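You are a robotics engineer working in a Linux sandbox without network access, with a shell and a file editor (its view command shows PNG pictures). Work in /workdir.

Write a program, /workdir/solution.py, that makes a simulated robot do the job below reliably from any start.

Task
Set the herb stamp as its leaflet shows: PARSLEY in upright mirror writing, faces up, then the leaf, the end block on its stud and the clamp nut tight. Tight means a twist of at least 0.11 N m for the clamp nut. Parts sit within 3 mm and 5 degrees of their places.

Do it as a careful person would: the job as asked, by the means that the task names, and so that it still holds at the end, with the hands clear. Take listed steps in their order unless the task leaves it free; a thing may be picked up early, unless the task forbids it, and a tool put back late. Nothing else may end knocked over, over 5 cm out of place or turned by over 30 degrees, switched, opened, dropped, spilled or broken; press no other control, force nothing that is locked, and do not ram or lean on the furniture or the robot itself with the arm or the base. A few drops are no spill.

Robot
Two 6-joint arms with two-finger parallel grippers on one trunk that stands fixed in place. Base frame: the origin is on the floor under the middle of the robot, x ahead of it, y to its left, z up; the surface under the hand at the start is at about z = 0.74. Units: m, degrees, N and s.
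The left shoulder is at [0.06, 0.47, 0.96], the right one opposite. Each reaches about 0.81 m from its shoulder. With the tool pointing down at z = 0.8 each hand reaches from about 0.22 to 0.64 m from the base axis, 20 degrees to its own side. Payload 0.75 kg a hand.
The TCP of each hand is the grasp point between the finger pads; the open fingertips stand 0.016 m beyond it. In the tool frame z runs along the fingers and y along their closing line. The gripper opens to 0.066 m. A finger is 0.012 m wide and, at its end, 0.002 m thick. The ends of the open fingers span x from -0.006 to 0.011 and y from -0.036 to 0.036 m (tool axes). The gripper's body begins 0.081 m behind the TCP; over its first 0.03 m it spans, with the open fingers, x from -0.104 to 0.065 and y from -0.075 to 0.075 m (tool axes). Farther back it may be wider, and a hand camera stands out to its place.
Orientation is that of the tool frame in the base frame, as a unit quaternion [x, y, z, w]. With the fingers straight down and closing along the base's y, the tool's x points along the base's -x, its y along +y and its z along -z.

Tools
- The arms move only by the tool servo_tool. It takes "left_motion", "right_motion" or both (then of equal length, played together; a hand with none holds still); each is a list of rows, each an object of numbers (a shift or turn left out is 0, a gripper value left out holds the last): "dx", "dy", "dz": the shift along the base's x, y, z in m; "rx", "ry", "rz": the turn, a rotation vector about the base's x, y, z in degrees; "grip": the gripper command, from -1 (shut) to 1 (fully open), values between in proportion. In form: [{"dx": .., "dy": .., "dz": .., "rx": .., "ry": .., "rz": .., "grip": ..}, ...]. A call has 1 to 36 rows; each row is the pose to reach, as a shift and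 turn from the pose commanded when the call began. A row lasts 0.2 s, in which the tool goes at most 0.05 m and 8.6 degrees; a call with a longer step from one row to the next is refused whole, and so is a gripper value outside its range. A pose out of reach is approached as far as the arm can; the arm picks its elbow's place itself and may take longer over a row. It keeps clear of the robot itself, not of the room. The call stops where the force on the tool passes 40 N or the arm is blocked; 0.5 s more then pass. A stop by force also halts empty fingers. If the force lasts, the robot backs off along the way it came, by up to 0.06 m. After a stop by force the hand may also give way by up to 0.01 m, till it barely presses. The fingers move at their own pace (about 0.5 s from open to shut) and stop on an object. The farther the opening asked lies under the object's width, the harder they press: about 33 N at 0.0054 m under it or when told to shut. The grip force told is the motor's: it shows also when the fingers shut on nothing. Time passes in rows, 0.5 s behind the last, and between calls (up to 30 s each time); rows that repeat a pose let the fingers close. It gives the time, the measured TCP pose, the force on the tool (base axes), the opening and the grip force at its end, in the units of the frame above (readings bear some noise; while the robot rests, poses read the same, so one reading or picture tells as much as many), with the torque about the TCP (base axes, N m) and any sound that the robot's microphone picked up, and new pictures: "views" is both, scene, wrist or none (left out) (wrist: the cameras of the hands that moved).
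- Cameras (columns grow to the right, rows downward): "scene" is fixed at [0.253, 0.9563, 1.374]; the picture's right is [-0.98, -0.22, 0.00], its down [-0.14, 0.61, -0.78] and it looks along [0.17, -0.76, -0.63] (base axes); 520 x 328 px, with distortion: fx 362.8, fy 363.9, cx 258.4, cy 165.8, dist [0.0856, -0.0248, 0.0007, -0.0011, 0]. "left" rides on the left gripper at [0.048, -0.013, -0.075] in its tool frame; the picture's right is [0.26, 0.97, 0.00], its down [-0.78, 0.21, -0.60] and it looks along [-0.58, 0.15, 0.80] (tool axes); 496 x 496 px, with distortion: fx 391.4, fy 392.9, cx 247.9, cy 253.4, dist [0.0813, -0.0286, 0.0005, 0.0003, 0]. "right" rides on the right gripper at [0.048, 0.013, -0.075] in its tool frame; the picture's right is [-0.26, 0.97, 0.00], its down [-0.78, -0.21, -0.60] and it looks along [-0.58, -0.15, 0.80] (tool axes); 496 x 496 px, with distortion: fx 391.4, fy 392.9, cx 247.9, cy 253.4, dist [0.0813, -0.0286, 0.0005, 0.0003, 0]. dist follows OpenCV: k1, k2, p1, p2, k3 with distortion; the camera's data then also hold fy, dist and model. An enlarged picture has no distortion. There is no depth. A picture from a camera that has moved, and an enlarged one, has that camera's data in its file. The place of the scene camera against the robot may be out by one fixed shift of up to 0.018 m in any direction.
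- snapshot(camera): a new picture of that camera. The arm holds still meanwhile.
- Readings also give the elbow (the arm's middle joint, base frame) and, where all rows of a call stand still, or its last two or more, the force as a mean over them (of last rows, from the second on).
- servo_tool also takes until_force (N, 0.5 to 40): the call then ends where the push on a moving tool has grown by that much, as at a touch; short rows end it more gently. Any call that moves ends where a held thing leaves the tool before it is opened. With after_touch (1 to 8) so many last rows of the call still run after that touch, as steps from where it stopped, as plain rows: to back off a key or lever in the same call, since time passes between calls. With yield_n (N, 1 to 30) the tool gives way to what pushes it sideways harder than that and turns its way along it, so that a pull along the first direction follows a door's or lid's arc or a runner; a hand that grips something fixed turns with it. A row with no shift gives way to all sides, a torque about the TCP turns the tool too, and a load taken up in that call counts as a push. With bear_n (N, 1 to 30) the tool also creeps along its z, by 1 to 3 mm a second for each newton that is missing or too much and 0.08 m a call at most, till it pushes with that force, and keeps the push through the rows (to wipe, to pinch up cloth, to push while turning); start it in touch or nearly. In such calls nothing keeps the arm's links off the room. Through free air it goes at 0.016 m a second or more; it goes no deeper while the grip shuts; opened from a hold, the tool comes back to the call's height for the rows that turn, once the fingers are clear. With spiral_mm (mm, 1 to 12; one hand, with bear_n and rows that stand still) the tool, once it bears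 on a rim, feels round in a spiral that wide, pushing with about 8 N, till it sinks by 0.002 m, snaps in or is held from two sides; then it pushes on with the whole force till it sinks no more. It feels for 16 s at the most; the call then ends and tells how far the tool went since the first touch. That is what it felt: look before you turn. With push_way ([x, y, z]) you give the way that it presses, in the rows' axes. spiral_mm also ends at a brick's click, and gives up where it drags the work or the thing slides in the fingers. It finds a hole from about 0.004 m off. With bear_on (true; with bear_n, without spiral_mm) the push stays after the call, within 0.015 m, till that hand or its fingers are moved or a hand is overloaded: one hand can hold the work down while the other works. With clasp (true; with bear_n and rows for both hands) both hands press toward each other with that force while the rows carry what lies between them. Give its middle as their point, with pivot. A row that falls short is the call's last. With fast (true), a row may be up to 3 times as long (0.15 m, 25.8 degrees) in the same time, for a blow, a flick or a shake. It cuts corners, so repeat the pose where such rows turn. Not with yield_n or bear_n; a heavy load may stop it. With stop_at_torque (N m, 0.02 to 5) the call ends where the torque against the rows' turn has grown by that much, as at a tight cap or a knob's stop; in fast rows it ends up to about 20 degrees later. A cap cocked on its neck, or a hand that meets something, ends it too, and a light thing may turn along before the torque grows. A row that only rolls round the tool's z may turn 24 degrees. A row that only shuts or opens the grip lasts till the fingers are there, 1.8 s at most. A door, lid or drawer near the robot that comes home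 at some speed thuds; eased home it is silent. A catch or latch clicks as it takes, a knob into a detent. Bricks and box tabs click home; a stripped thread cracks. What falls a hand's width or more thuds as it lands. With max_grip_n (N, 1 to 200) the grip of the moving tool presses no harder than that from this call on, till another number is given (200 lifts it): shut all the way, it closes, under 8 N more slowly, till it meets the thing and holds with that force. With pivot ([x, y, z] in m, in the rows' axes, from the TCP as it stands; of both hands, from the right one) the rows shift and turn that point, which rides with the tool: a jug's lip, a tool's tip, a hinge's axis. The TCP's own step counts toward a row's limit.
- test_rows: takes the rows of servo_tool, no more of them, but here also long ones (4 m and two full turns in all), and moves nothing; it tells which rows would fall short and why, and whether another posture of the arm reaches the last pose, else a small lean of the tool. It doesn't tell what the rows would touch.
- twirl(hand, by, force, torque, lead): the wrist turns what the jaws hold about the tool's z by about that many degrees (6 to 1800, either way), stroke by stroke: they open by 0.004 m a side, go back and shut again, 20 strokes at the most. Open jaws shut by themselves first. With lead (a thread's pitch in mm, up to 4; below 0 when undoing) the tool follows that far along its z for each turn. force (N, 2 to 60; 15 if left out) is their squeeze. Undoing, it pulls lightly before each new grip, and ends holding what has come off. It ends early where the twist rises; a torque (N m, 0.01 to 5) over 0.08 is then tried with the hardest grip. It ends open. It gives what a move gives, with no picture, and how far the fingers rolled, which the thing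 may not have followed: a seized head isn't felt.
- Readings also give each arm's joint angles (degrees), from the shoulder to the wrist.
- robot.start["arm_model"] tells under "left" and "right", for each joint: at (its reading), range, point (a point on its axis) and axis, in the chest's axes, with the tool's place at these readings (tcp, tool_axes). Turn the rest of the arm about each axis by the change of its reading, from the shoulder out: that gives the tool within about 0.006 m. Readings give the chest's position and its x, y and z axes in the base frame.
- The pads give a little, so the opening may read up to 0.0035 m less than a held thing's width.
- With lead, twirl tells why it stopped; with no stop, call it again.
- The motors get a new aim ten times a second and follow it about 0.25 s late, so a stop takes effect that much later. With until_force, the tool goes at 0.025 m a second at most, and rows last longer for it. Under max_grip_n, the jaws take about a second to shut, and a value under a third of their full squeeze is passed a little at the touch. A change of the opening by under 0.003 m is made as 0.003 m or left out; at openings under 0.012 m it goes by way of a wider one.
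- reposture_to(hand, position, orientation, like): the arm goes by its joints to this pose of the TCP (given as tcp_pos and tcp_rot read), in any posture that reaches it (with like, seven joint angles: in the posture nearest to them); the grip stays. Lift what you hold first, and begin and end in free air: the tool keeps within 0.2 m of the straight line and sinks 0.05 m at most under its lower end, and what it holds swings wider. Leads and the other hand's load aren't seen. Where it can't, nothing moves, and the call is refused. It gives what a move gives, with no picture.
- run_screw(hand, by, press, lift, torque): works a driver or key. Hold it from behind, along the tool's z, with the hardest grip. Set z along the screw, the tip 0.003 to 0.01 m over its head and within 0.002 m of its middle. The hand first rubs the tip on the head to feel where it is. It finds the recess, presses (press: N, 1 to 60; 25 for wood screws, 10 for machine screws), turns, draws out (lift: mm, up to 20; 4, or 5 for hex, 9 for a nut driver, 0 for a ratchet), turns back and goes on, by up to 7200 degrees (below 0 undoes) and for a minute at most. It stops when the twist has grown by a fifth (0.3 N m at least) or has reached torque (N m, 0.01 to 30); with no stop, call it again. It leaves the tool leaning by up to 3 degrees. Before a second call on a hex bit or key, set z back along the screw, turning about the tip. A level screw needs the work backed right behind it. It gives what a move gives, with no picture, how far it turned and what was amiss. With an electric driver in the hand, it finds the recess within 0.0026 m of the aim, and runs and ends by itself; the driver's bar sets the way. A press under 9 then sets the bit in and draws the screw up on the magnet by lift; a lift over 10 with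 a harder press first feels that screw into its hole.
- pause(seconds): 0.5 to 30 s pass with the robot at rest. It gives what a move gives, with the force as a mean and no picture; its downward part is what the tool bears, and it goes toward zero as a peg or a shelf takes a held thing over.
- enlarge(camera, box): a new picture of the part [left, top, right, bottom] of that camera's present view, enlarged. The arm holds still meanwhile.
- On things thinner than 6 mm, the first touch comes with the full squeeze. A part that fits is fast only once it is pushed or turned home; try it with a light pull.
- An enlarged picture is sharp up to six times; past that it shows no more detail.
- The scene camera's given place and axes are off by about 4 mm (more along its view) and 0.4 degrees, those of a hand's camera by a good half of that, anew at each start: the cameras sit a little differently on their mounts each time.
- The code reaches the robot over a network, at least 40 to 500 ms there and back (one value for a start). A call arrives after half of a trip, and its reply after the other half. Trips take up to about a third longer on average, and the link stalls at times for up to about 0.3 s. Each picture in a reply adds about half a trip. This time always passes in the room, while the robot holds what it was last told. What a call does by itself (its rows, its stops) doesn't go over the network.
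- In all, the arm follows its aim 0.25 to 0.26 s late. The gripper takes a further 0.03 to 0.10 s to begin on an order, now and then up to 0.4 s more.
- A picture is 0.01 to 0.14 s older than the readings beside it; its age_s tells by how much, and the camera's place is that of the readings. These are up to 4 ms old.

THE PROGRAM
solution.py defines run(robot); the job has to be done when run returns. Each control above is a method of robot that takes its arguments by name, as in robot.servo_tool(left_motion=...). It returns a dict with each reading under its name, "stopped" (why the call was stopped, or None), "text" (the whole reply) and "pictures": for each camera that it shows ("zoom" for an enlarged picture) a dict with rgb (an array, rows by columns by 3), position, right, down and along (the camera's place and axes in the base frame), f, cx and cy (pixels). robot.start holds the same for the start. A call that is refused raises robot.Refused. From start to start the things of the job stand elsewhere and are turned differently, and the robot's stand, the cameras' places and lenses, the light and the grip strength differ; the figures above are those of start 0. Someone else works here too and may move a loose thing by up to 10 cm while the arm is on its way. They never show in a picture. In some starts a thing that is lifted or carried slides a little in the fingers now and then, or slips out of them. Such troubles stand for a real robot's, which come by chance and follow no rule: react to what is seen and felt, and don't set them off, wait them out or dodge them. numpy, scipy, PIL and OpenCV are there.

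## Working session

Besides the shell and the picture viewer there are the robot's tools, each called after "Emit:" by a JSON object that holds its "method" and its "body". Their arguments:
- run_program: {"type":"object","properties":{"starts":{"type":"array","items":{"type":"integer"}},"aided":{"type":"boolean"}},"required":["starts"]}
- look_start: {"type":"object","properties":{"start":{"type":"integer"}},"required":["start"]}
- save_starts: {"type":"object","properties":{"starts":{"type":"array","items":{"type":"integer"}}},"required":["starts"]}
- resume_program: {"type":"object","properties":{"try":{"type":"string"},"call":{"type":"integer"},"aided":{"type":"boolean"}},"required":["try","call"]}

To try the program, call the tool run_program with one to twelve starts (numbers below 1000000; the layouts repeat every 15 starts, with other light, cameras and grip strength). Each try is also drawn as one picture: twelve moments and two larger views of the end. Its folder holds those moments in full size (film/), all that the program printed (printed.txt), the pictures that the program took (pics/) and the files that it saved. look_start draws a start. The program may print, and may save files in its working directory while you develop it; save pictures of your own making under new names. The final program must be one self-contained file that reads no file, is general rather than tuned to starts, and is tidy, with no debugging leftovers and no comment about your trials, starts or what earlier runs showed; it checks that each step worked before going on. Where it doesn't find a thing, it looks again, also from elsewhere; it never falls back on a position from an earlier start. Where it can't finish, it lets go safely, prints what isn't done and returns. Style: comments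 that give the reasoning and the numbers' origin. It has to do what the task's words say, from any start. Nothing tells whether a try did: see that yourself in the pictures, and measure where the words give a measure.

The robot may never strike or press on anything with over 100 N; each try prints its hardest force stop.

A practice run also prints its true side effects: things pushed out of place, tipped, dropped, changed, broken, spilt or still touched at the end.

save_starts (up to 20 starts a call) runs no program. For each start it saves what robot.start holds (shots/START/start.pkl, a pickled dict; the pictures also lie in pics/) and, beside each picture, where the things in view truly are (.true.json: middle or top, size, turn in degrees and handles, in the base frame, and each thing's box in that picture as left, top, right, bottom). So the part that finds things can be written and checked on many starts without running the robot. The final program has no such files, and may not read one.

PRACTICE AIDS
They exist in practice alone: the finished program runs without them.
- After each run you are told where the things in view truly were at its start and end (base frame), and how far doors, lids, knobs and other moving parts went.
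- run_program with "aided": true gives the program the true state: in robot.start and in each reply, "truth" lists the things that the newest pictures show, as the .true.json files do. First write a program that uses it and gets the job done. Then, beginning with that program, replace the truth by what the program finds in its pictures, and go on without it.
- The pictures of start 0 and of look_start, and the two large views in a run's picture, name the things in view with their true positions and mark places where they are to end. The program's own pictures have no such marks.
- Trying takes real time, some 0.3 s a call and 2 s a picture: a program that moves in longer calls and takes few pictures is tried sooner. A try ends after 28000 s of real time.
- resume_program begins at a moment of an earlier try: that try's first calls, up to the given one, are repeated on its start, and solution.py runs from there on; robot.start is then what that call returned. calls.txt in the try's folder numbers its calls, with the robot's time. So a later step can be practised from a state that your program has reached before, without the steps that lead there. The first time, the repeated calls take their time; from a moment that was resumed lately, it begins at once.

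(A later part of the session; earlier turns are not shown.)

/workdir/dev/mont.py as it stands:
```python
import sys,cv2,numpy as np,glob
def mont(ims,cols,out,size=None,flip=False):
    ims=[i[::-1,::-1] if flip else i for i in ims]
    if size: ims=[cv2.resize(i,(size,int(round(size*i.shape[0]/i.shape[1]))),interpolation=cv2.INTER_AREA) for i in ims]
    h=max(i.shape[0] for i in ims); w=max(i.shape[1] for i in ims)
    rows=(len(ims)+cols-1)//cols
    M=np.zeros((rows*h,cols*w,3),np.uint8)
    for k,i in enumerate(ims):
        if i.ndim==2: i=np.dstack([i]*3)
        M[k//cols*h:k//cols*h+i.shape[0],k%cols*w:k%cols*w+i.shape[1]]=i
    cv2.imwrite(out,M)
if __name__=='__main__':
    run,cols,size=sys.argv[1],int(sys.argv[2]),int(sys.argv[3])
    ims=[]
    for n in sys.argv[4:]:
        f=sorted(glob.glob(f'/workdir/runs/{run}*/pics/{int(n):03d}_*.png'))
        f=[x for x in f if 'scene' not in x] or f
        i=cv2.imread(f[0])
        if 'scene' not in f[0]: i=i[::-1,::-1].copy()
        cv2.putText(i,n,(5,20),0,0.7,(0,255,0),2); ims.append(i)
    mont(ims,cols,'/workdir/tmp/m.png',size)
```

View /workdir/tmp/m.png

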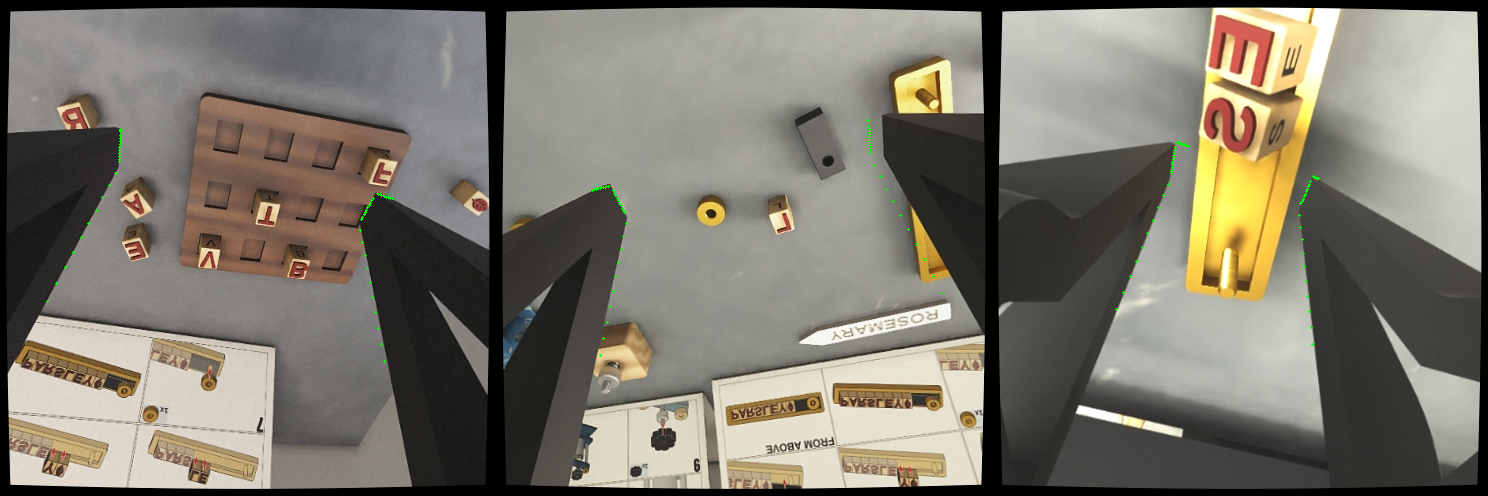

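```bash
cd /workdir; ls; ls dev src runs; wc -l src/* dev/*.py
```

```text
dev
pics
runs
shots
solution.py
src
start0
tmp
dev:
__pycache__
cal1.py
cal2.py
ex.py
ex2.py
fing.py
glyph_extract.py
glyph_poly.py
kin.py
lib.py
mont.py
plot.py
t1.py
t2.py
t3.py
t4.py
t5.py

runs:
002_start1
003_start0
004_start0
005_start14
005_start8
006_start14
007_start0
007_start10
007_start13
007_start2
007_start5
007_start7

src:
10_geometry.py
20_view.py
30_fit.py
40_shapes.py
   78 src/10_geometry.py
   96 src/20_view.py
  151 src/30_fit.py
  138 src/40_shapes.py
   23 dev/cal1.py
   51 dev/cal2.py
   48 dev/ex.py
   39 dev/ex2.py
   16 dev/fing.py
   47 dev/glyph_extract.py
   35 dev/glyph_poly.py
   24 dev/kin.py
   69 dev/lib.py
   21 dev/mont.py
   15 dev/plot.py
   11 dev/t1.py
   31 dev/t2.py
    9 dev/t3.py
   31 dev/t4.py
   11 dev/t5.py
  944 total
```

```bash
cd /workdir; cat src/10_geometry.py src/20_view.py
```

```text
import itertools

import cv2
import numpy as np
from scipy.spatial.transform import Rotation

# ---------------------------------------------------------------------------------------------
# Geometry. Lengths are in millimetres and angles in degrees; poses are 4 x 4 matrices.
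# ---------------------------------------------------------------------------------------------

EX, EY, EZ = np.eye(3)
TABLE = 740.0


def unit(v):
    return v / np.maximum(np.linalg.norm(v, axis=-1, keepdims=True), 1e-12)


def turn(rotvec):
    return Rotation.from_rotvec(rotvec, degrees=True).as_matrix()


def rotvec_of(R):
    return Rotation.from_matrix(R).as_rotvec(degrees=True)


def frame(R=None, p=(0, 0, 0)):
    T = np.eye(4)
    if R is not None:
        T[:3, :3] = R
    T[:3, 3] = p
    return T


def shift(x=0.0, y=0.0, z=0.0):
    return frame(None, (x, y, z))


def inverse(T):
    return frame(T[:3, :3].T, -T[:3, :3].T @ T[:3, 3])


def apply(T, points):
    return np.asarray(points, float) @ T[:3, :3].T + T[:3, 3]


def wrap(angle):
    return (angle + 180.0) % 360.0 - 180.0


def heading(v):
    return np.degrees(np.arctan2(v[1], v[0]))


def angle_between(a, b):
    return np.degrees(np.arccos(np.clip(unit(a) @ unit(b), -1, 1)))


def swing(a, b):
    """The least rotation that takes direction a to direction b, as a rotation vector."""
    return unit(np.cross(a, b)) * angle_between(a, b)


def flat_distance(a, b):
    return float(np.hypot(a[0] - b[0], a[1] - b[1]))


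def corners(low, high):
    return np.array(list(itertools.product(*zip(low, high))), float)


def behind_box(points, eye, low, high):
    """Which points the box hides from the eye (all in the box's own axes)."""
    way = eye - points
    way = np.where(np.abs(way) < 1e-9, 1e-9, way)
    a, b = (np.asarray(low) - points) / way, (np.asarray(high) - points) / way
    enter, leave = np.minimum(a, b).max(1), np.maximum(a, b).min(1)
    return leave > np.maximum(enter, 0)


# ---------------------------------------------------------------------------------------------
# Pictures
# ---------------------------------------------------------------------------------------------

def blur(image, sigma):
    return cv2.GaussianBlur(image, (0, 0), sigma)


def disc(radius):
    return cv2.getStructuringElement(cv2.MORPH_ELLIPSE, (2 * int(radius) + 1,) * 2)


def ramp(x, zero, one):
    return np.clip((x - zero) / (one - zero), 0, 1).astype(np.float32)


def sample(image, uv):
    """The image's values at the places uv, of any shape (..., 2); zero outside it."""
    flat = np.asarray(uv, np.float32).reshape(-1, 2)
    count = len(flat)
    grid = np.resize(flat, (count // 1024 + 1, 1024, 2))
    values = cv2.remap(image, grid, None, cv2.INTER_LINEAR).reshape(-1, *image.shape[2:])
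    return values[:count].reshape(np.shape(uv)[:-1] + image.shape[2:])


def blobs(mask):
    """Each connected patch of the mask, as an array of its pixels (column, row)."""
    count, labels, stats, _ = cv2.connectedComponentsWithStats(mask.astype(np.uint8))
    for k in range(1, count):
        x, y, w, h = stats[k, :4]
        yield np.argwhere(labels[y:y + h, x:x + w] == k)[:, ::-1] + (x, y)


class View:
    """A white-balanced pinhole picture, its camera's pose, and where it shows the room."""

    def __init__(self, rgb, f, centre, pose, clear):
        self.rgb, self.f, self.centre, self.pose, self.clear = rgb, f, np.array(centre), pose, clear
        self.eye = pose[:3, 3]
        self.maps = {}

    def project(self, points):
        local = (np.asarray(points) - self.eye) @ self.pose[:3, :3]
        return self.f * local[..., :2] / np.maximum(local[..., 2:], 1.0) + self.centre

    def ray(self, uv):
        uv = (np.asarray(uv, float) - self.centre) / self.f
        return unit(np.concatenate([uv, np.ones_like(uv[..., :1])], -1) @ self.pose[:3, :3].T)

    def on_level(self, uv, z):
        """Where the rays through uv meet the height z."""
        way = self.ray(uv)
        return self.eye + way * (z - self.eye[2]) / np.minimum(way[..., 2:], -0.05)

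    def scale_at(self, point):
        """Pixels per millimetre."""
        return self.f / np.linalg.norm(point - self.eye)

    def shows(self, points):
        return sample(self.clear, self.project(points)) > 0.99

    def patch(self, point, radius, scale):
        """The view turned toward the point and cut to that radius, at so many pixels per mm."""
        axes = turn(swing(self.pose[:3, 2], point - self.eye)) @ self.pose[:3, :3]
        half = int(radius * scale)
        patch = View(None, scale * np.linalg.norm(point - self.eye), (half, half),
                     frame(axes, self.eye), None)
        lens = [np.array([[v.f, 0, v.centre[0]], [0, v.f, v.centre[1]], [0, 0, 1]])
                for v in (self, patch)]
        warp = lens[0] @ self.pose[:3, :3].T @ axes @ np.linalg.inv(lens[1])
        shrink = self.scale_at(point) / scale
        source = blur(self.rgb, 0.4 * shrink) if shrink > 1.5 else self.rgb
        size, flags = (2 * half + 1,) * 2, cv2.INTER_LINEAR | cv2.WARP_INVERSE_MAP
        patch.rgb = cv2.warpPerspective(source, warp, size, flags=flags,
                                        borderMode=cv2.BORDER_REPLICATE)
        patch.clear = cv2.warpPerspective(self.clear, warp, size, flags=flags)
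        return patch

    def map(self, stuff):
        """How much each pixel looks like "red", "wood", "brass" or "dark", from 0 to 1."""
        if not self.maps:
            r, g, b = np.log(blur(self.rgb, 0.7) + 10).transpose(2, 0, 1)
            self.maps = {"r-g": r - g, "g-b": g - b, "light": (r + g + b) / 3}
        if stuff not in self.maps:
            self.maps[stuff] = STUFFS[stuff](self.maps["r-g"], self.maps["g-b"], self.maps["light"])
        return self.maps[stuff]


STUFFS = {
    "red": lambda rg, gb, light: ramp(rg - 0.7 * np.maximum(gb, 0), 0.15, 0.5),
    "wood": lambda rg, gb, light: ramp(rg + gb, 0.12, 0.5),
    "brass": lambda rg, gb, light: ramp(gb, 0.25, 0.9),
    "dark": lambda rg, gb, light: -light * 1.5,
}
```

```bash
cd /workdir; cat src/30_fit.py src/40_shapes.py
```

```text
# ---------------------------------------------------------------------------------------------
# Fitting a shape's edges to a picture
# ---------------------------------------------------------------------------------------------

# An edge is the RIM of a thing against what lies behind it, a CREASE between two of its faces,
# the outline of a red GLYPH, or the lip of a dark HOLE.
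RIM, CREASE, GLYPH, HOLE = range(4)
# Brightness and two colour differences; the latter count more, as shadows leave them alone.
CHANNELS = np.array([[0.33, 0.8, 0.0], [0.34, -0.8, 0.8], [0.33, 0.0, -0.8]], np.float32)


def edge_points(at, along, outward, kind):
    """Edges are held as rows of: place (3), direction (3), the way out of the thing (3), kind."""
    at = np.atleast_2d(at)
    columns = [np.broadcast_to(v, at.shape) for v in (at, along, outward)]
    return np.hstack(columns + [np.full((len(at), 1), kind)])


def line_edge(a, b, outward, kind, step):
    a, b = np.asarray(a, float), np.asarray(b, float)
    count = max(1, int(round(np.linalg.norm(b - a) / step)))
    share = (np.arange(count)[:, None] + 0.5) / count
    return edge_points(a + (b - a) * share, unit(b - a), outward, kind)


def box_edges(low, high, eye, step, rounding=0.0, trim=1.0):
    """The edges of a box with rounded edges that the eye sees; trim spares the corners."""
    low, high = np.asarray(low, float), np.asarray(high, float)
    middle, half, axes, found = (low + high) / 2, (high - low) / 2, np.eye(3), []
    for k, si, sj in itertools.product(range(3), (-1, 1), (-1, 1)):
        i, j = (k + 1) % 3, (k + 2) % 3
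        ni, nj = si * axes[i], sj * axes[j]
        core = middle + ni * (half[i] - rounding) + nj * (half[j] - rounding)
        facing = int((eye - core) @ ni > rounding) + int((eye - core) @ nj > rounding)
        if facing == 0:
            continue
        outward = unit(ni + nj)
        if facing == 1:
            graze = unit(np.cross(axes[k], eye - core))
            outward = graze * np.sign(graze @ outward)
        core, reach = core + rounding * outward, axes[k] * (half[k] - trim)
        found.append(line_edge(core - reach, core + reach, outward, (RIM, CREASE)[facing - 1], step))
    return np.vstack(found)


def circle_edge(centre, radius, kind, step):
    angle = np.linspace(0, 2 * np.pi, max(12, int(2 * np.pi * radius / step)), endpoint=False)
    outward = np.stack([np.cos(angle), np.sin(angle), 0 * angle], 1)
    return edge_points(centre + radius * outward, np.cross(EZ, outward), outward, kind)


def cylinder_edges(x, radius, foot, top, eye, step):
    """The seen edges of an upright cylinder about (x, 0), looked at from above."""
    toward = (eye - (x, 0, 0)) * (1, 1, 0)
    lid, base = (circle_edge(np.array([x, 0, z]), radius, RIM, step) for z in (top, foot))
    near = lid[:, 6:9] @ toward > radius
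    lid[near, 9] = CREASE
    found = [lid, base[near]]
    if np.linalg.norm(toward) > 1.5 * radius:
        aside = np.degrees(np.arccos(radius / np.linalg.norm(toward)))
        for sign in (-1, 1):
            outward = turn(EZ * sign * aside) @ unit(toward)
            side = radius * outward + (x, 0, 0)
            found.append(line_edge(side + EZ * foot, side + EZ * top, outward, RIM, step))
    return np.vstack(found)


def edges_in_picture(view, pose, edges):
    """Places in the room, places in the picture, and outward unit normals in the picture."""
    points = apply(pose, edges[:, :3])
    uv = view.project(points)
    along = view.project(points + 0.1 * edges[:, 3:6] @ pose[:3, :3].T) - uv
    outward = view.project(points + 0.1 * edges[:, 6:9] @ pose[:3, :3].T) - uv
    normal = unit(along[:, ::-1] * (1, -1))
    normal *= np.where((normal * outward).sum(1) < 0, -1, 1)[:, None]
    return points, uv, normal


def seen_edges(view, shape, pose, step, screens=()):
    """The shape's edge points that neither the fingers nor the screens (shape, pose) hide."""
    edges = shape.edges(apply(inverse(pose), view.eye), step)
    points = apply(pose, edges[:, :3])
    seen = view.shows(points)
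    for other, other_pose in screens:
        back = inverse(other_pose)
        seen &= ~behind_box(apply(back, points), apply(back, view.eye),
                            other.low - 0.4, other.high + 0.4)
    return edges[seen], float(seen.mean())


def find_steps(view, uv, normal, kind, reach):
    """Along each normal, the offset in pixels to the likeliest colour step, and its clearness."""
    offsets = np.arange(-np.ceil(reach) - 1.5, np.ceil(reach) + 1.51, 0.5)
    spots = uv[:, None] + offsets[:, None] * normal[:, None]
    beside = normal[:, None, ::-1] * (1, -1)
    profile = sum(sample(view.rgb, spots + k * beside) for k in (-1.5, 0, 1.5)) / 3
    change = (profile[:, 4:] - profile[:, :-4]) / (profile.mean((1, 2))[:, None, None] + 20)
    offsets = offsets[2:-2]
    strength = np.linalg.norm(change @ CHANNELS, axis=2)
    strength[kind == GLYPH] = np.maximum(change[kind == GLYPH, :, 1], 0)
    strength[kind == HOLE] = np.maximum(change[kind == HOLE].mean(2), 0)
    strength *= sample(view.clear, spots[:, 2:-2]) > 0.5
    left, mid, right = strength[:, :-2], strength[:, 1:-1], strength[:, 2:]
    merit = (mid >= left) * (mid > right) * mid / (mid + 0.25)
    best = np.argmax(merit * np.exp(-0.7 * (offsets[1:-1] / reach) ** 2), axis=1)
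    left, mid, right, merit = (v[np.arange(len(uv)), best] for v in (left, mid, right, merit))
    nudge = 0.25 * (left - right) / np.minimum(left - 2 * mid + right, -1e-6)
    return offsets[1:-1][best] + np.clip(nudge, -0.3, 0.3), ramp(mid, 0.02, 0.15) * (merit > 0)


class Fit:
    """A shape's pose in one picture. support is the share of its seen edges that were found."""

    def __init__(self, shape, pose, support=0.0, seen=0.0, by_kind=(0, 0, 0, 0)):
        self.shape, self.pose, self.support, self.seen = shape, pose, support, seen
        self.by_kind = by_kind


def fit_shape(view, shape, pose, slack, prior=None, reach=5.0, screens=()):
    """Moves the pose till the shape's edges lie on the picture's.

    slack is how far the pose may stray from the prior, as standard deviations along and about
    the base axes (6 numbers), or as a whole covariance matrix."""
    prior = pose if prior is None else prior
    slack = np.asarray(slack, float)
    stiffness = np.linalg.inv(slack if slack.ndim == 2 else np.diag(slack ** 2))
    step = max(shape.step, 3.0 / view.scale_at(pose[:3, 3]))
    for reach in (reach, reach, 0.6 * reach + 0.8, 0.3 * reach + 1.4, 2.0, 2.0):
        edges, seen = seen_edges(view, shape, pose, step, screens)
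        if len(edges) < 12:
            return Fit(shape, pose)
        points, uv, normal = edges_in_picture(view, pose, edges)
        offset, clearness = find_steps(view, uv, normal, edges[:, 9], reach)
        # How each point's offset changes as the shape shifts and turns about its own origin.
        push = np.stack([((view.project(points + 0.1 * e) - uv) * normal).sum(1) * 10
                         for e in (EX, EY, EZ)], 1)
        slope = np.hstack([push, np.radians(np.cross(points - pose[:3, 3], push))])
        stray = np.r_[pose[:3, 3] - prior[:3, 3], rotvec_of(pose[:3, :3] @ prior[:3, :3].T)]
        # Neighbouring points share their errors, so each counts as if it were a pixel uncertain.
        trust = clearness * np.where(edges[:, 9] == CREASE, shape.crease_trust, 1.0)
        move = np.zeros(6)
        for width in (reach, 0.6 * reach, 0.4 * reach):
            weight = trust / (1 + ((offset - slope @ move) / width) ** 2) ** 2
            move = np.linalg.solve(slope.T @ (slope * weight[:, None]) + stiffness,
                                   slope.T @ (weight * offset) - stiffness @ stray)
        pose = frame(turn(move[3:]) @ pose[:3, :3], pose[:3, 3] + move[:3])
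    hit = clearness * np.exp(-0.5 * ((offset - slope @ move) / 0.9) ** 2)
    by_kind = [hit[edges[:, 9] == k].sum() / max((edges[:, 9] == k).sum(), 1) for k in range(4)]
    return Fit(shape, pose, float(hit.mean()), seen, by_kind)


# ---------------------------------------------------------------------------------------------
# The shapes, measured in enlarged pictures. Each has its origin in the middle of its underside
# and the axes that it has in the finished stamp: x from the stud toward the P, y the letters' up.
# ---------------------------------------------------------------------------------------------

# Outlines of the raised faces as seen from above, in tenths of a millimetre; "|" begins a hole.
# T, F, V and B belong on the letter board and are here so that they aren't taken for others.
GLYPHS = {
    "P": "-51,71 -62,58 -68,39 -67,15 -59,-3 -46,-15 -24,-25 33,-25 33,-83 68,-83 68,83 -16,83 "
         "-39,78 | -31,40 -24,50 -9,55 33,55 33,3 -9,2 -16,4 -26,11 -31,18 -33,31",
    "A": "-18,84 -72,-84 -41,-84 -28,-40 28,-40 41,-84 72,-84 18,84 | 0,52 20,-14 -20,-14",
    "R": "71,83 -23,83 -45,75 -57,64 -62,53 -65,42 -65,29 -62,15 -56,4 -46,-7 -31,-13 -72,-83 "
         "-35,-83 1,-20 38,-20 38,-83 71,-83 | -29,44 -19,53 -9,55 38,55 38,8 -14,9 -22,12 -30,23",
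    "S": "-41,78 -57,64 -63,55 -65,41 -33,37 -29,47 -23,53 -8,58 7,58 18,55 26,49 29,42 28,34 "
         "25,28 16,22 -40,8 -54,1 -63,-9 -70,-23 -69,-45 -65,-58 -54,-70 -41,-77 -20,-83 17,-83 "
         "31,-80 49,-72 58,-65 65,-55 70,-39 37,-33 32,-45 25,-52 12,-57 -11,-57 -20,-56 -30,-51 "
         "-35,-45 -37,-37 -35,-28 -23,-17 31,-5 45,2 55,11 61,23 63,44 58,60 49,70 38,77 20,83 "
         "-15,84",
    "L": "62,83 26,83 26,-55 -62,-55 -62,-83 62,-83",
    "E": "-62,83 -62,55 32,55 32,14 -55,14 -55,-13 32,-13 32,-56 -68,-56 -68,-83 68,-83 68,83",
    "Y": "-72,83 -17,-14 -17,-83 17,-83 17,-14 72,83 37,83 0,13 -37,83",
    "leaf": "0,98 -22,82 -39,62 -51,37 -55,10 -51,-14 -43,-34 -29,-54 -8,-72 -8,-96 8,-96 8,-72 "
            "29,-54 43,-34 51,-14 55,10 51,37 39,62 22,82",
    "T": "-71,83 -71,55 -18,55 -18,-83 18,-83 18,55 71,55 71,83",
    "F": "-61,83 -61,55 26,55 26,5 -59,5 -59,-22 26,-22 26,-83 61,-83 61,83",
    "V": "-72,83 -16,-83 16,-83 72,83 38,83 0,-46 -38,83",
    "B": "71,83 -21,82 -41,77 -56,66 -62,50 -62,28 -52,12 -36,5 -54,-2 -67,-14 -72,-27 -71,-49 "
         "-66,-61 -58,-69 -46,-77 -19,-83 71,-83 | -36,-25 -27,-14 -12,-10 37,-11 37,-56 -18,-56 "
         "-30,-50 -36,-42 | -27,45 -18,53 -8,56 37,56 37,17 -13,17 -21,21 -27,29",
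}


class Block:
    """A wooden block with a raised red face. With no name it is the bare block."""
    stuff, step, crease_trust = "wood", 1.0, 0.3
    body, relief, rounding = 27.0, 2.5, 1.0
    low, high = np.array([-8.5, -11.0, 0.0]), np.array([8.5, 11.0, 29.5])

    def __init__(self, name=None):
        self.name = name
        self.face = np.zeros((240, 240), np.float32)
        if name is None:
            return
        rings = [np.array([p.split(",") for p in ring.split()], int)
                 for ring in GLYPHS[name].split("|")]
        cv2.fillPoly(self.face, [ring + 120 for ring in rings], 1.0)
        self.sides = []
        for number, ring in enumerate(rings):
            sign = np.sign(cv2.contourArea(ring.astype(np.float32), True)) * (-1 if number else 1)
            ring = np.c_[ring / 10, np.zeros(len(ring))]
            self.sides += [(a, b, sign * np.cross(unit(b - a), EZ))
                           for a, b in zip(ring, np.roll(ring, -1, 0))]
        self.outlines = {}

    def raised(self, xy):
        return sample(self.face, xy * 10 + 120)

    def behind_face(self, points, eye):
        way = (eye - points) / np.maximum(eye[2] - points[:, 2:], 1.0)
        rise = self.body + self.relief * np.linspace(0.2, 1, 5)[:, None, None] - points[:, 2:]
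        return (self.raised((points + way * rise)[..., :2]) > 0.5).any(0)

    def edges(self, eye, step):
        box = box_edges(self.low, (*self.high[:2], self.body), eye, step, self.rounding, 1.5)
        if self.name is None or eye[2] < self.body + self.relief:
            return box
        key = round(step, 1)
        if key not in self.outlines:
            self.outlines[key] = np.vstack([line_edge(*side, GLYPH, key) for side in self.sides])
        # Red meets wood at the top of a flank that faces away, and at the foot of one that shows.
        outline = self.outlines[key].copy()
        shows = ((eye - outline[:, :3]) * outline[:, 6:9]).sum(1) > 0
        outline[:, 2] = np.where(shows, self.body, self.body + self.relief)
        way = (eye - outline[:, :3]) / (eye[2] - outline[:, 2:3])
        beyond = outline[:, :3] + 0.5 * outline[:, 6:9] + way * (self.body - outline[:, 2:3])
        outline = outline[~self.behind_face(beyond, eye)]
        return np.vstack([box[~self.behind_face(box[:, :3], eye)], outline])


class EndBlock:
    name, stuff, step, crease_trust = "end block", "dark", 1.5, 0.5
    rounding, hole_x, hole = 0.8, -14.0, 4.6
    low, high = np.array([-26.0, -11.0, 0.0]), np.array([26.0, 11.0, 16.0])

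    def edges(self, eye, step):
        found = [box_edges(self.low, self.high, eye, step, self.rounding, 1.5)]
        for z, seen in ((0, eye[2] < -20), (self.high[2], eye[2] > self.high[2] + 20)):
            if seen:
                found.append(circle_edge(np.array([self.hole_x, 0, z]), self.hole, HOLE, step / 2))
        return np.vstack(found)


class Nut:
    stuff, step, crease_trust = "brass", 1.2, 0.5

    def __init__(self, name, radius, height, hole):
        self.name, self.radius, self.height, self.hole = name, radius, height, hole
        self.low, self.high = np.array([-radius, -radius, 0]), np.array([radius, radius, height])

    def edges(self, eye, step):
        return np.vstack([cylinder_edges(0, self.radius, 0, self.height, eye, step),
                          circle_edge(EZ * self.height, self.hole, CREASE, step)])


class Holder:
    name, stuff, step, crease_trust = "holder", "brass", 2.0, 0.7
    half_length, half_width, rim, floor = 103.0, 19.0, 14.0, 7.0
    channel_x0, channel_x1, channel_half = -95.0, 95.0, 11.5
    stud_x, stud_radius, stud_top = -82.0, 4.0, 35.0
    low, high = np.array([-103.0, -19.0, 0.0]), np.array([103.0, 19.0, 14.0])

    def edges(self, eye, step):
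        size = np.array([self.half_length, self.half_width, self.rim])
        outer = box_edges(size * (-1, -1, 0), size, eye, step, trim=4.0)
        found = [outer[np.abs(outer[:, 5]) < 0.5]]
        ring = np.array([[self.channel_x0, -self.channel_half, 0], [self.channel_x1, -self.channel_half, 0],
                         [self.channel_x1, self.channel_half, 0], [self.channel_x0, self.channel_half, 0]])
        for a, b in zip(ring, np.roll(ring, -1, 0)):
            inward = np.cross(EZ, unit(b - a))
            # Only a wall that faces the eye makes edges: rim and floor have the same sheen.
            if (eye - a) @ inward > 0.04 * np.linalg.norm(eye - (a + b) / 2):
                found += [line_edge(a + EZ * z, b + EZ * z, inward, CREASE, step)
                          for z in (self.rim, self.floor)]
        found = np.vstack(found)
        reach = np.array([self.stud_radius, self.stud_radius, 0])
        foot = np.array([self.stud_x, 0, self.floor])
        found = found[~behind_box(found[:, :3], eye, foot - reach, foot + reach + EZ * (self.stud_top - self.floor))]
        stud = cylinder_edges(self.stud_x, self.stud_radius, self.floor, self.stud_top, eye, step / 2)
        stud[:, 9] = CREASE
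        return np.vstack([found, stud[stud[:, 2] > self.floor + 1]])


BLOCKS = {name: Block(name) for name in GLYPHS}
BARE_BLOCK, END_BLOCK, HOLDER = Block(), EndBlock(), Holder()
# The clay extruder's thumb nuts look alike but are larger.
NUT, THUMB_NUT = Nut("clamp nut", 13.0, 12.0, 5.2), Nut("thumb nut", 14.0, 15.0, 5.2)
```

```bash
cd /workdir; cat dev/lib.py dev/ex2.py dev/kin.py dev/cal2.py
```

```text
"""development: loads the program's sections into one namespace, and reads logs"""
import glob,pickle,os,sys
for _f in sorted(glob.glob('/workdir/src/[0-9]*.py')):
    exec(compile(open(_f).read(),_f,'exec'))
from mont import mont
from scipy.optimize import least_squares
def load(run):
    return pickle.load(open(sorted(glob.glob(f'/workdir/runs/{run}*/log.pkl'))[0],'rb'))
def raw_view(c):
    rgb=c['rgb']; clear=np.ones(rgb.shape[:2],np.float32)
    if 'dist' in c:
        K=np.array([[c['f'],0,c['cx']],[0,c['fy'],c['cy']],[0,0,1]]); K2=K.copy(); K2[1,1]=c['f']
        rgb=cv2.undistort(rgb,K,c['dist'],None,K2); clear=cv2.undistort(clear,K,c['dist'],None,K2)
    A=Rotation.from_matrix(np.array([c['right'],c['down'],c['along']]).T).as_matrix()
    return View(rgb.astype(np.float32),c['f'],(c['cx'],c['cy']),frame(A,c['position']*1000),clear)
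def shape_of(name):
    if name.startswith('letter') and name.endswith('block'): return BLOCKS[name.split()[1].upper()]
    return {'leaf block':BLOCKS['leaf'],'end block':END_BLOCK,'clamp nut':NUT,'thumb nut':THUMB_NUT,'stamp holder':HOLDER}.get(name)
def true_pose(t):
    return frame(turn(EZ*t['yaw']),(t['centre'][0]*1000,t['centre'][1]*1000,t['foot_top_z'][0]*1000))
def draw(view,fits,zoom=1,step=None):
    im=cv2.resize(np.clip(view.rgb[...,::-1],0,255).astype(np.uint8),None,fx=zoom,fy=zoom,interpolation=cv2.INTER_CUBIC)
    for f in fits:
        e,_=seen_edges(view,f.shape,f.pose,step or max(f.shape.step,4/zoom/view.scale_at(f.pose[:3,3])))
        for uv,k in zip(view.project(apply(f.pose,e[:,:3])),e[:,9]):
            cv2.circle(im,tuple(np.round(((uv+0.5)*zoom-0.5)*4).astype(int).tolist()),4,[(0,255,0),(255,0,255),(255,255,0),(0,255,255)][int(k)],-1,cv2.LINE_AA,2)
    return im
def calibrate(items,names,rounds=4,reach=3,free=(1,1,1,1,1,1),slack=(30,30,30,10,10,10)):
    """items: [view, shape, pose]; names: [(object, attribute)] shared numbers to refine"""
    for it in range(rounds):
        H=np.eye(len(names))*1e-2; g=np.zeros(len(names)); sup=[]
        for item in items:
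            v,s,T=item[:3]
            f=fit_shape(v,s,T,slack,reach=reach); T=item[2]=f.pose; sup.append(f.support)
            eye=apply(inverse(T),v.eye); st=max(s.step,3/v.scale_at(T[:3,3]))
            e=s.edges(eye,st); ok=v.shows(apply(T,e[:,:3]))
            P,uv,n=edges_in_picture(v,T,e); off,cl=find_steps(v,uv,n,e[:,9],reach)
            w=cl*ok/(1+(off/(0.5*reach))**2)**2
            push=np.stack([((v.project(P+0.1*a)-uv)*n).sum(1)*10 for a in (EX,EY,EZ)],1)
            J=np.hstack([push,np.radians(np.cross(P-T[:3,3],push))]); Jp=[]
            for o,a in names:
                x=getattr(o,a); col=np.zeros(len(e))
                for d in (1e-4,-1e-4):
                    setattr(o,a,x+d); e2=s.edges(eye,st); setattr(o,a,x)
                    if len(e2)==len(e): col=((v.project(apply(T,e2[:,:3]))-uv)*n).sum(1)/d; break
                Jp.append(np.where(np.abs(col)>200,0,col))
            Jp=np.array(Jp).T; A=J.T@(J*w[:,None])+np.diag(1/np.array(slack,float)**2); B=J.T@(Jp*w[:,None])
            H+=Jp.T@(Jp*w[:,None])-B.T@np.linalg.solve(A,B); g+=Jp.T@(w*off)-B.T@np.linalg.solve(A,J.T@(w*off))
        d=np.linalg.solve(H,g)
        for (o,a),x in zip(names,d): setattr(o,a,getattr(o,a)+x)
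        print(' '.join('%s=%.2f(%.2f)'%(a,getattr(o,a),s) for (o,a),s in zip(names,np.sqrt(np.diag(np.linalg.inv(H))))),'support %.2f'%np.mean(sup))
def shift_search(v,s,T,radius=14):
    """crude: slide the shape in the picture to where the most edge strength is"""
    c=apply(T,(s.low+s.high)/2); p=v.patch(c,np.linalg.norm(s.high-s.low)/2+radius+5,2.0)
    e,_=seen_edges(p,s,T,1.5); P,uv,n=edges_in_picture(p,T,e)
    m=blur(p.map(s.stuff),1.5); g=np.dstack([cv2.Sobel(m,-1,1,0),cv2.Sobel(m,-1,0,1)])
    k=e[:,9]==RIM
    if k.sum()<5: return T
    D=np.array(list(itertools.product(np.arange(-2*radius,2*radius+1,1.5),repeat=2)))
    sc=np.tanh(-(sample(g,uv[k][None]+D[:,None])*n[k]).sum(2)*2).mean(1); d=D[np.argmax(sc)]/2
    return frame(T[:3,:3],T[:3,3]+p.pose[:3,:2]@d)
def noted(runs):
    for run in runs:
        log=load(run); T={}
        for i,(n,kw,r) in enumerate(log):
            for t in r.get('truth') or []: T[t['name']]=t
            if n=='note':
                z=log[i+1][2].get('pictures',{}).get('zoom') if log[i+1:] and log[i+1][0]=='enlarge' else None
                yield run,T[kw],list(log[i-1][2]['pictures'].values())[0],z
from ex import *
from kin import *
def split(h,p,R):
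    z=R[:,2]; ax=np.cross([0,0,-1],z); n=np.linalg.norm(ax)
    lean=ax/n*np.arctan2(n,-z[2]) if n>1e-9 else np.zeros(3)
    Y=Rot.from_rotvec(-lean).as_matrix()@R@DOWN
    yaw=np.degrees(np.arctan2(Y[1,0],Y[0,0]))
    w=p-0.2*z-SH[h]; az=np.degrees(np.arctan2(w[1],w[0]))
    return lean,az+(yaw-az+180)%360-180
def join(lean,yaw): return Rot.from_rotvec(lean).as_matrix()@rz(yaw)@DOWN
class Ex2(Ex):
    def goto(s,h,p,R,hold=0,grip=None,step=0.04,**kw):
        p0,R0=s.pose(h); p=np.array(p,float)
        l0,y0=split(h,p0,R0); l1,y1=split(h,p,R)
        n=int(max(1,np.ceil(np.linalg.norm(p-p0)/step),np.ceil((np.degrees(np.linalg.norm(l1-l0))+abs(y1-y0))/8)))
        P=[(p0+(p-p0)*t,join(l0+(l1-l0)*t,y0+(y1-y0)*t)) for t in np.arange(1,n+1)/n]+[(p,R)]*hold
        while P:
            ch,P=P[:20],P[20:]
            rows=[]
            for a,B in ch:
                d=a-p0; rv=Rot.from_matrix(B@R0.T).as_rotvec(degrees=True)
                r=dict(zip(['dx','dy','dz','rx','ry','rz'],map(float,[*d,*rv])))
                if grip is not None: r['grip']=grip
                rows.append(r)
            p0,R0=ch[-1]
            out=s.call('servo_tool',**{h+'_motion':rows},**({} if P else kw))
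        return out
    def campose(s,h,target,dist,yaw,lean):
        """lean: angle of the camera axis from straight down, toward its yaw direction"""
        mp,mR=s.mount[h]
        base=DOWN@mR; a=base[:,2]
        want=np.array([np.sin(np.radians(lean)),0,-np.cos(np.radians(lean))])
        az=np.degrees(np.arctan2(a[1],a[0])); el=np.degrees(np.arccos(-a[2]))
        R=rz(yaw)@ry(el-lean)@rz(-az)@DOWN
        cam=np.array(target)-dist*(R@mR)[:,2]
        return cam-R@mp,R
    def ok(s,h,p,R):
        k=ik(h,p,R)
        return k is not None and k[1]>0.01 and abs(k[0][6])<168 and k[0][5]<118 and k[0][5]>15 and abs(k[0][4])<100 and k[0][1]<68
import numpy as np
from scipy.spatial.transform import Rotation as Rot
from ex import rx,ry,rz,DOWN
SH={'left':np.array([0.06,0.47,0.96]),'right':np.array([0.06,-0.47,0.96])}
SG={'left':-1,'right':1}
# tool axes with every joint at zero and the forearm along +x: z along +x
T0=np.array([[0,0,1],[0,1,0],[-1,0,0.]])
def fk(h,q,L=0.1998):
    q1,q2,_,q4,q5,q6,q7=q; s=SG[h]
    R=rz(s*q1)@ry(q2); p=SH[h]+R@[0.05955,0,0.3]
    R=R@ry(q4-90); p=p+R@[0.3,0,0]
    R=R@rx(s*q5)@ry(q6)@rx(s*q7)
    return p+R@[L,0,0],R@T0
def ik(h,p,R,L=0.1998):
    s=SG[h]; w=p-L*R[:,2]-SH[h]
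    az=np.degrees(np.arctan2(w[1],w[0])); r=np.hypot(w[0],w[1]); d=np.hypot(r,w[2])
    a=np.hypot(0.05955,0.3); b=0.3
    if d>a+b: return None
    up=np.degrees(np.arctan2(w[2],r)+np.arccos((a*a+d*d-b*b)/(2*a*d)))
    q2=90-np.degrees(np.arctan2(0.05955,0.3))-up
    pitch=np.degrees(np.arctan2(a*np.sin(np.radians(up))-w[2],r-a*np.cos(np.radians(up))))
    M=(rz(az)@ry(pitch)).T@R@T0.T
    e=Rot.from_matrix(M).as_euler('XYX',degrees=True)
    return np.array([s*az,q2,0,pitch+90-q2,s*e[0],e[1],s*e[2]]),a+b-d
from lib import *
MR={'left':Rotation.from_matrix([[0.2565,-0.7754,-0.577],[0.9666,0.2058,0.153],[0.0002,-0.597,0.8023]]).as_matrix()}
MR['right']=np.diag([1,-1,1])@MR['left']@np.diag([-1,1,1])
MT={'left':np.array([48,-12.5,-75.1]),'right':np.array([48,12.5,-75.1])}
def segs(x,w):
    N=np.array([x[0],w/2+x[1],x[2]]); F=np.array([x[3],w/2+x[4],x[5]])
    dn=np.array([x[6],x[7],-1]); df=np.array([x[8],x[9],-1])
    out=[]
    for s in (1,-1):
        m=np.array([1,s,1])
        out+=[((N+(F-N)*0.15)*m,(N+(F-N)*0.85)*m),((N+dn*2)*m,(N+dn*16)*m),((F+df*2)*m,(F+df*35)*m)]
    return out
items=[]
def add(key,h,r):
    v=raw_view(r['pictures'][h]); items.append((key,h,v,r[h+'_gripper_width']*1000))
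for s in range(15):
    r=pickle.load(open(f'/workdir/shots/{s}/start.pkl','rb'))
    for h in ('left','right'): add((s,h),h,r)
n46=0
for n,kw,r in load('006_start14'):
    if 'left' in (r.get('pictures') or {}) and 0.03<r['left_gripper_width']<0.05: add((14,'left'),'left',r)
keys=sorted({i[0] for i in items})
x=np.array([10.5,0.5,13.5,0,0,13.5,0.25,0.45,-0.15,0]); t=np.zeros((len(keys),3))
def proj(v,h,tt,P):
    C=(P-MT[h]-tt)@MR[h]; return v.f*C[:,:2]/C[:,2:]+v.centre
S=np.linspace(0,1,10)[:,None]
for reach in (14,14,10,8,6,4,3,3):
    obs=[]
    for key,h,v,w in items:
        k=keys.index(key); o=[]
        for a,b in segs(x,w):
            uv=proj(v,h,t[k],a+(b-a)*S); d=unit(uv[-1]-uv[0]); n=np.tile([d[1],-d[0]],(10,1))
            off,cl=find_steps(v,uv,n,np.zeros(10),reach); o.append((uv+off[:,None]*n,n[0],cl*(sample(v.clear,uv)>0.99)))
        obs.append(o)
    def res(z):
        xx,tt=z[:10],z[10:].reshape(-1,3); R=[]
        for (key,h,v,w),o in zip(items,obs):
            for (a,b),(q,n,cl) in zip(segs(xx,w),o):
                R.append(((proj(v,h,tt[keys.index(key)],a+(b-a)*S)-q)@n)*cl)
        return np.r_[np.concatenate(R),tt.ravel()/3]
    sol=least_squares(res,np.r_[x,t.ravel()],loss='soft_l1',max_nfev=5); x,t=sol.x[:10],sol.x[10:].reshape(-1,3)
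    print(reach,x.round(2),np.sqrt(np.mean(sol.fun**2)).round(2),np.median(np.abs(sol.fun)).round(2))
print(t.std(0).round(2),np.abs(t).max(0).round(2))
ims=[]
for key,h,v,w in [items[0],items[3],items[-1]]:
    im=v.rgb[...,::-1].astype(np.uint8).copy()
    for a,b in segs(x,w):
        for uv in proj(v,h,t[keys.index(key)],a+(b-a)*S): cv2.circle(im,tuple(np.round(uv).astype(int).tolist()),1,(0,255,0),-1)
    ims.append(im)
mont(ims,3,'/workdir/tmp/m.png')
print(dict(zip(keys,t.round(2).tolist()))[(14,'left')],dict(zip(keys,t.round(2).tolist()))[(0,'left')],MR['left'].round(4),rotvec_of(MR['left']))
```

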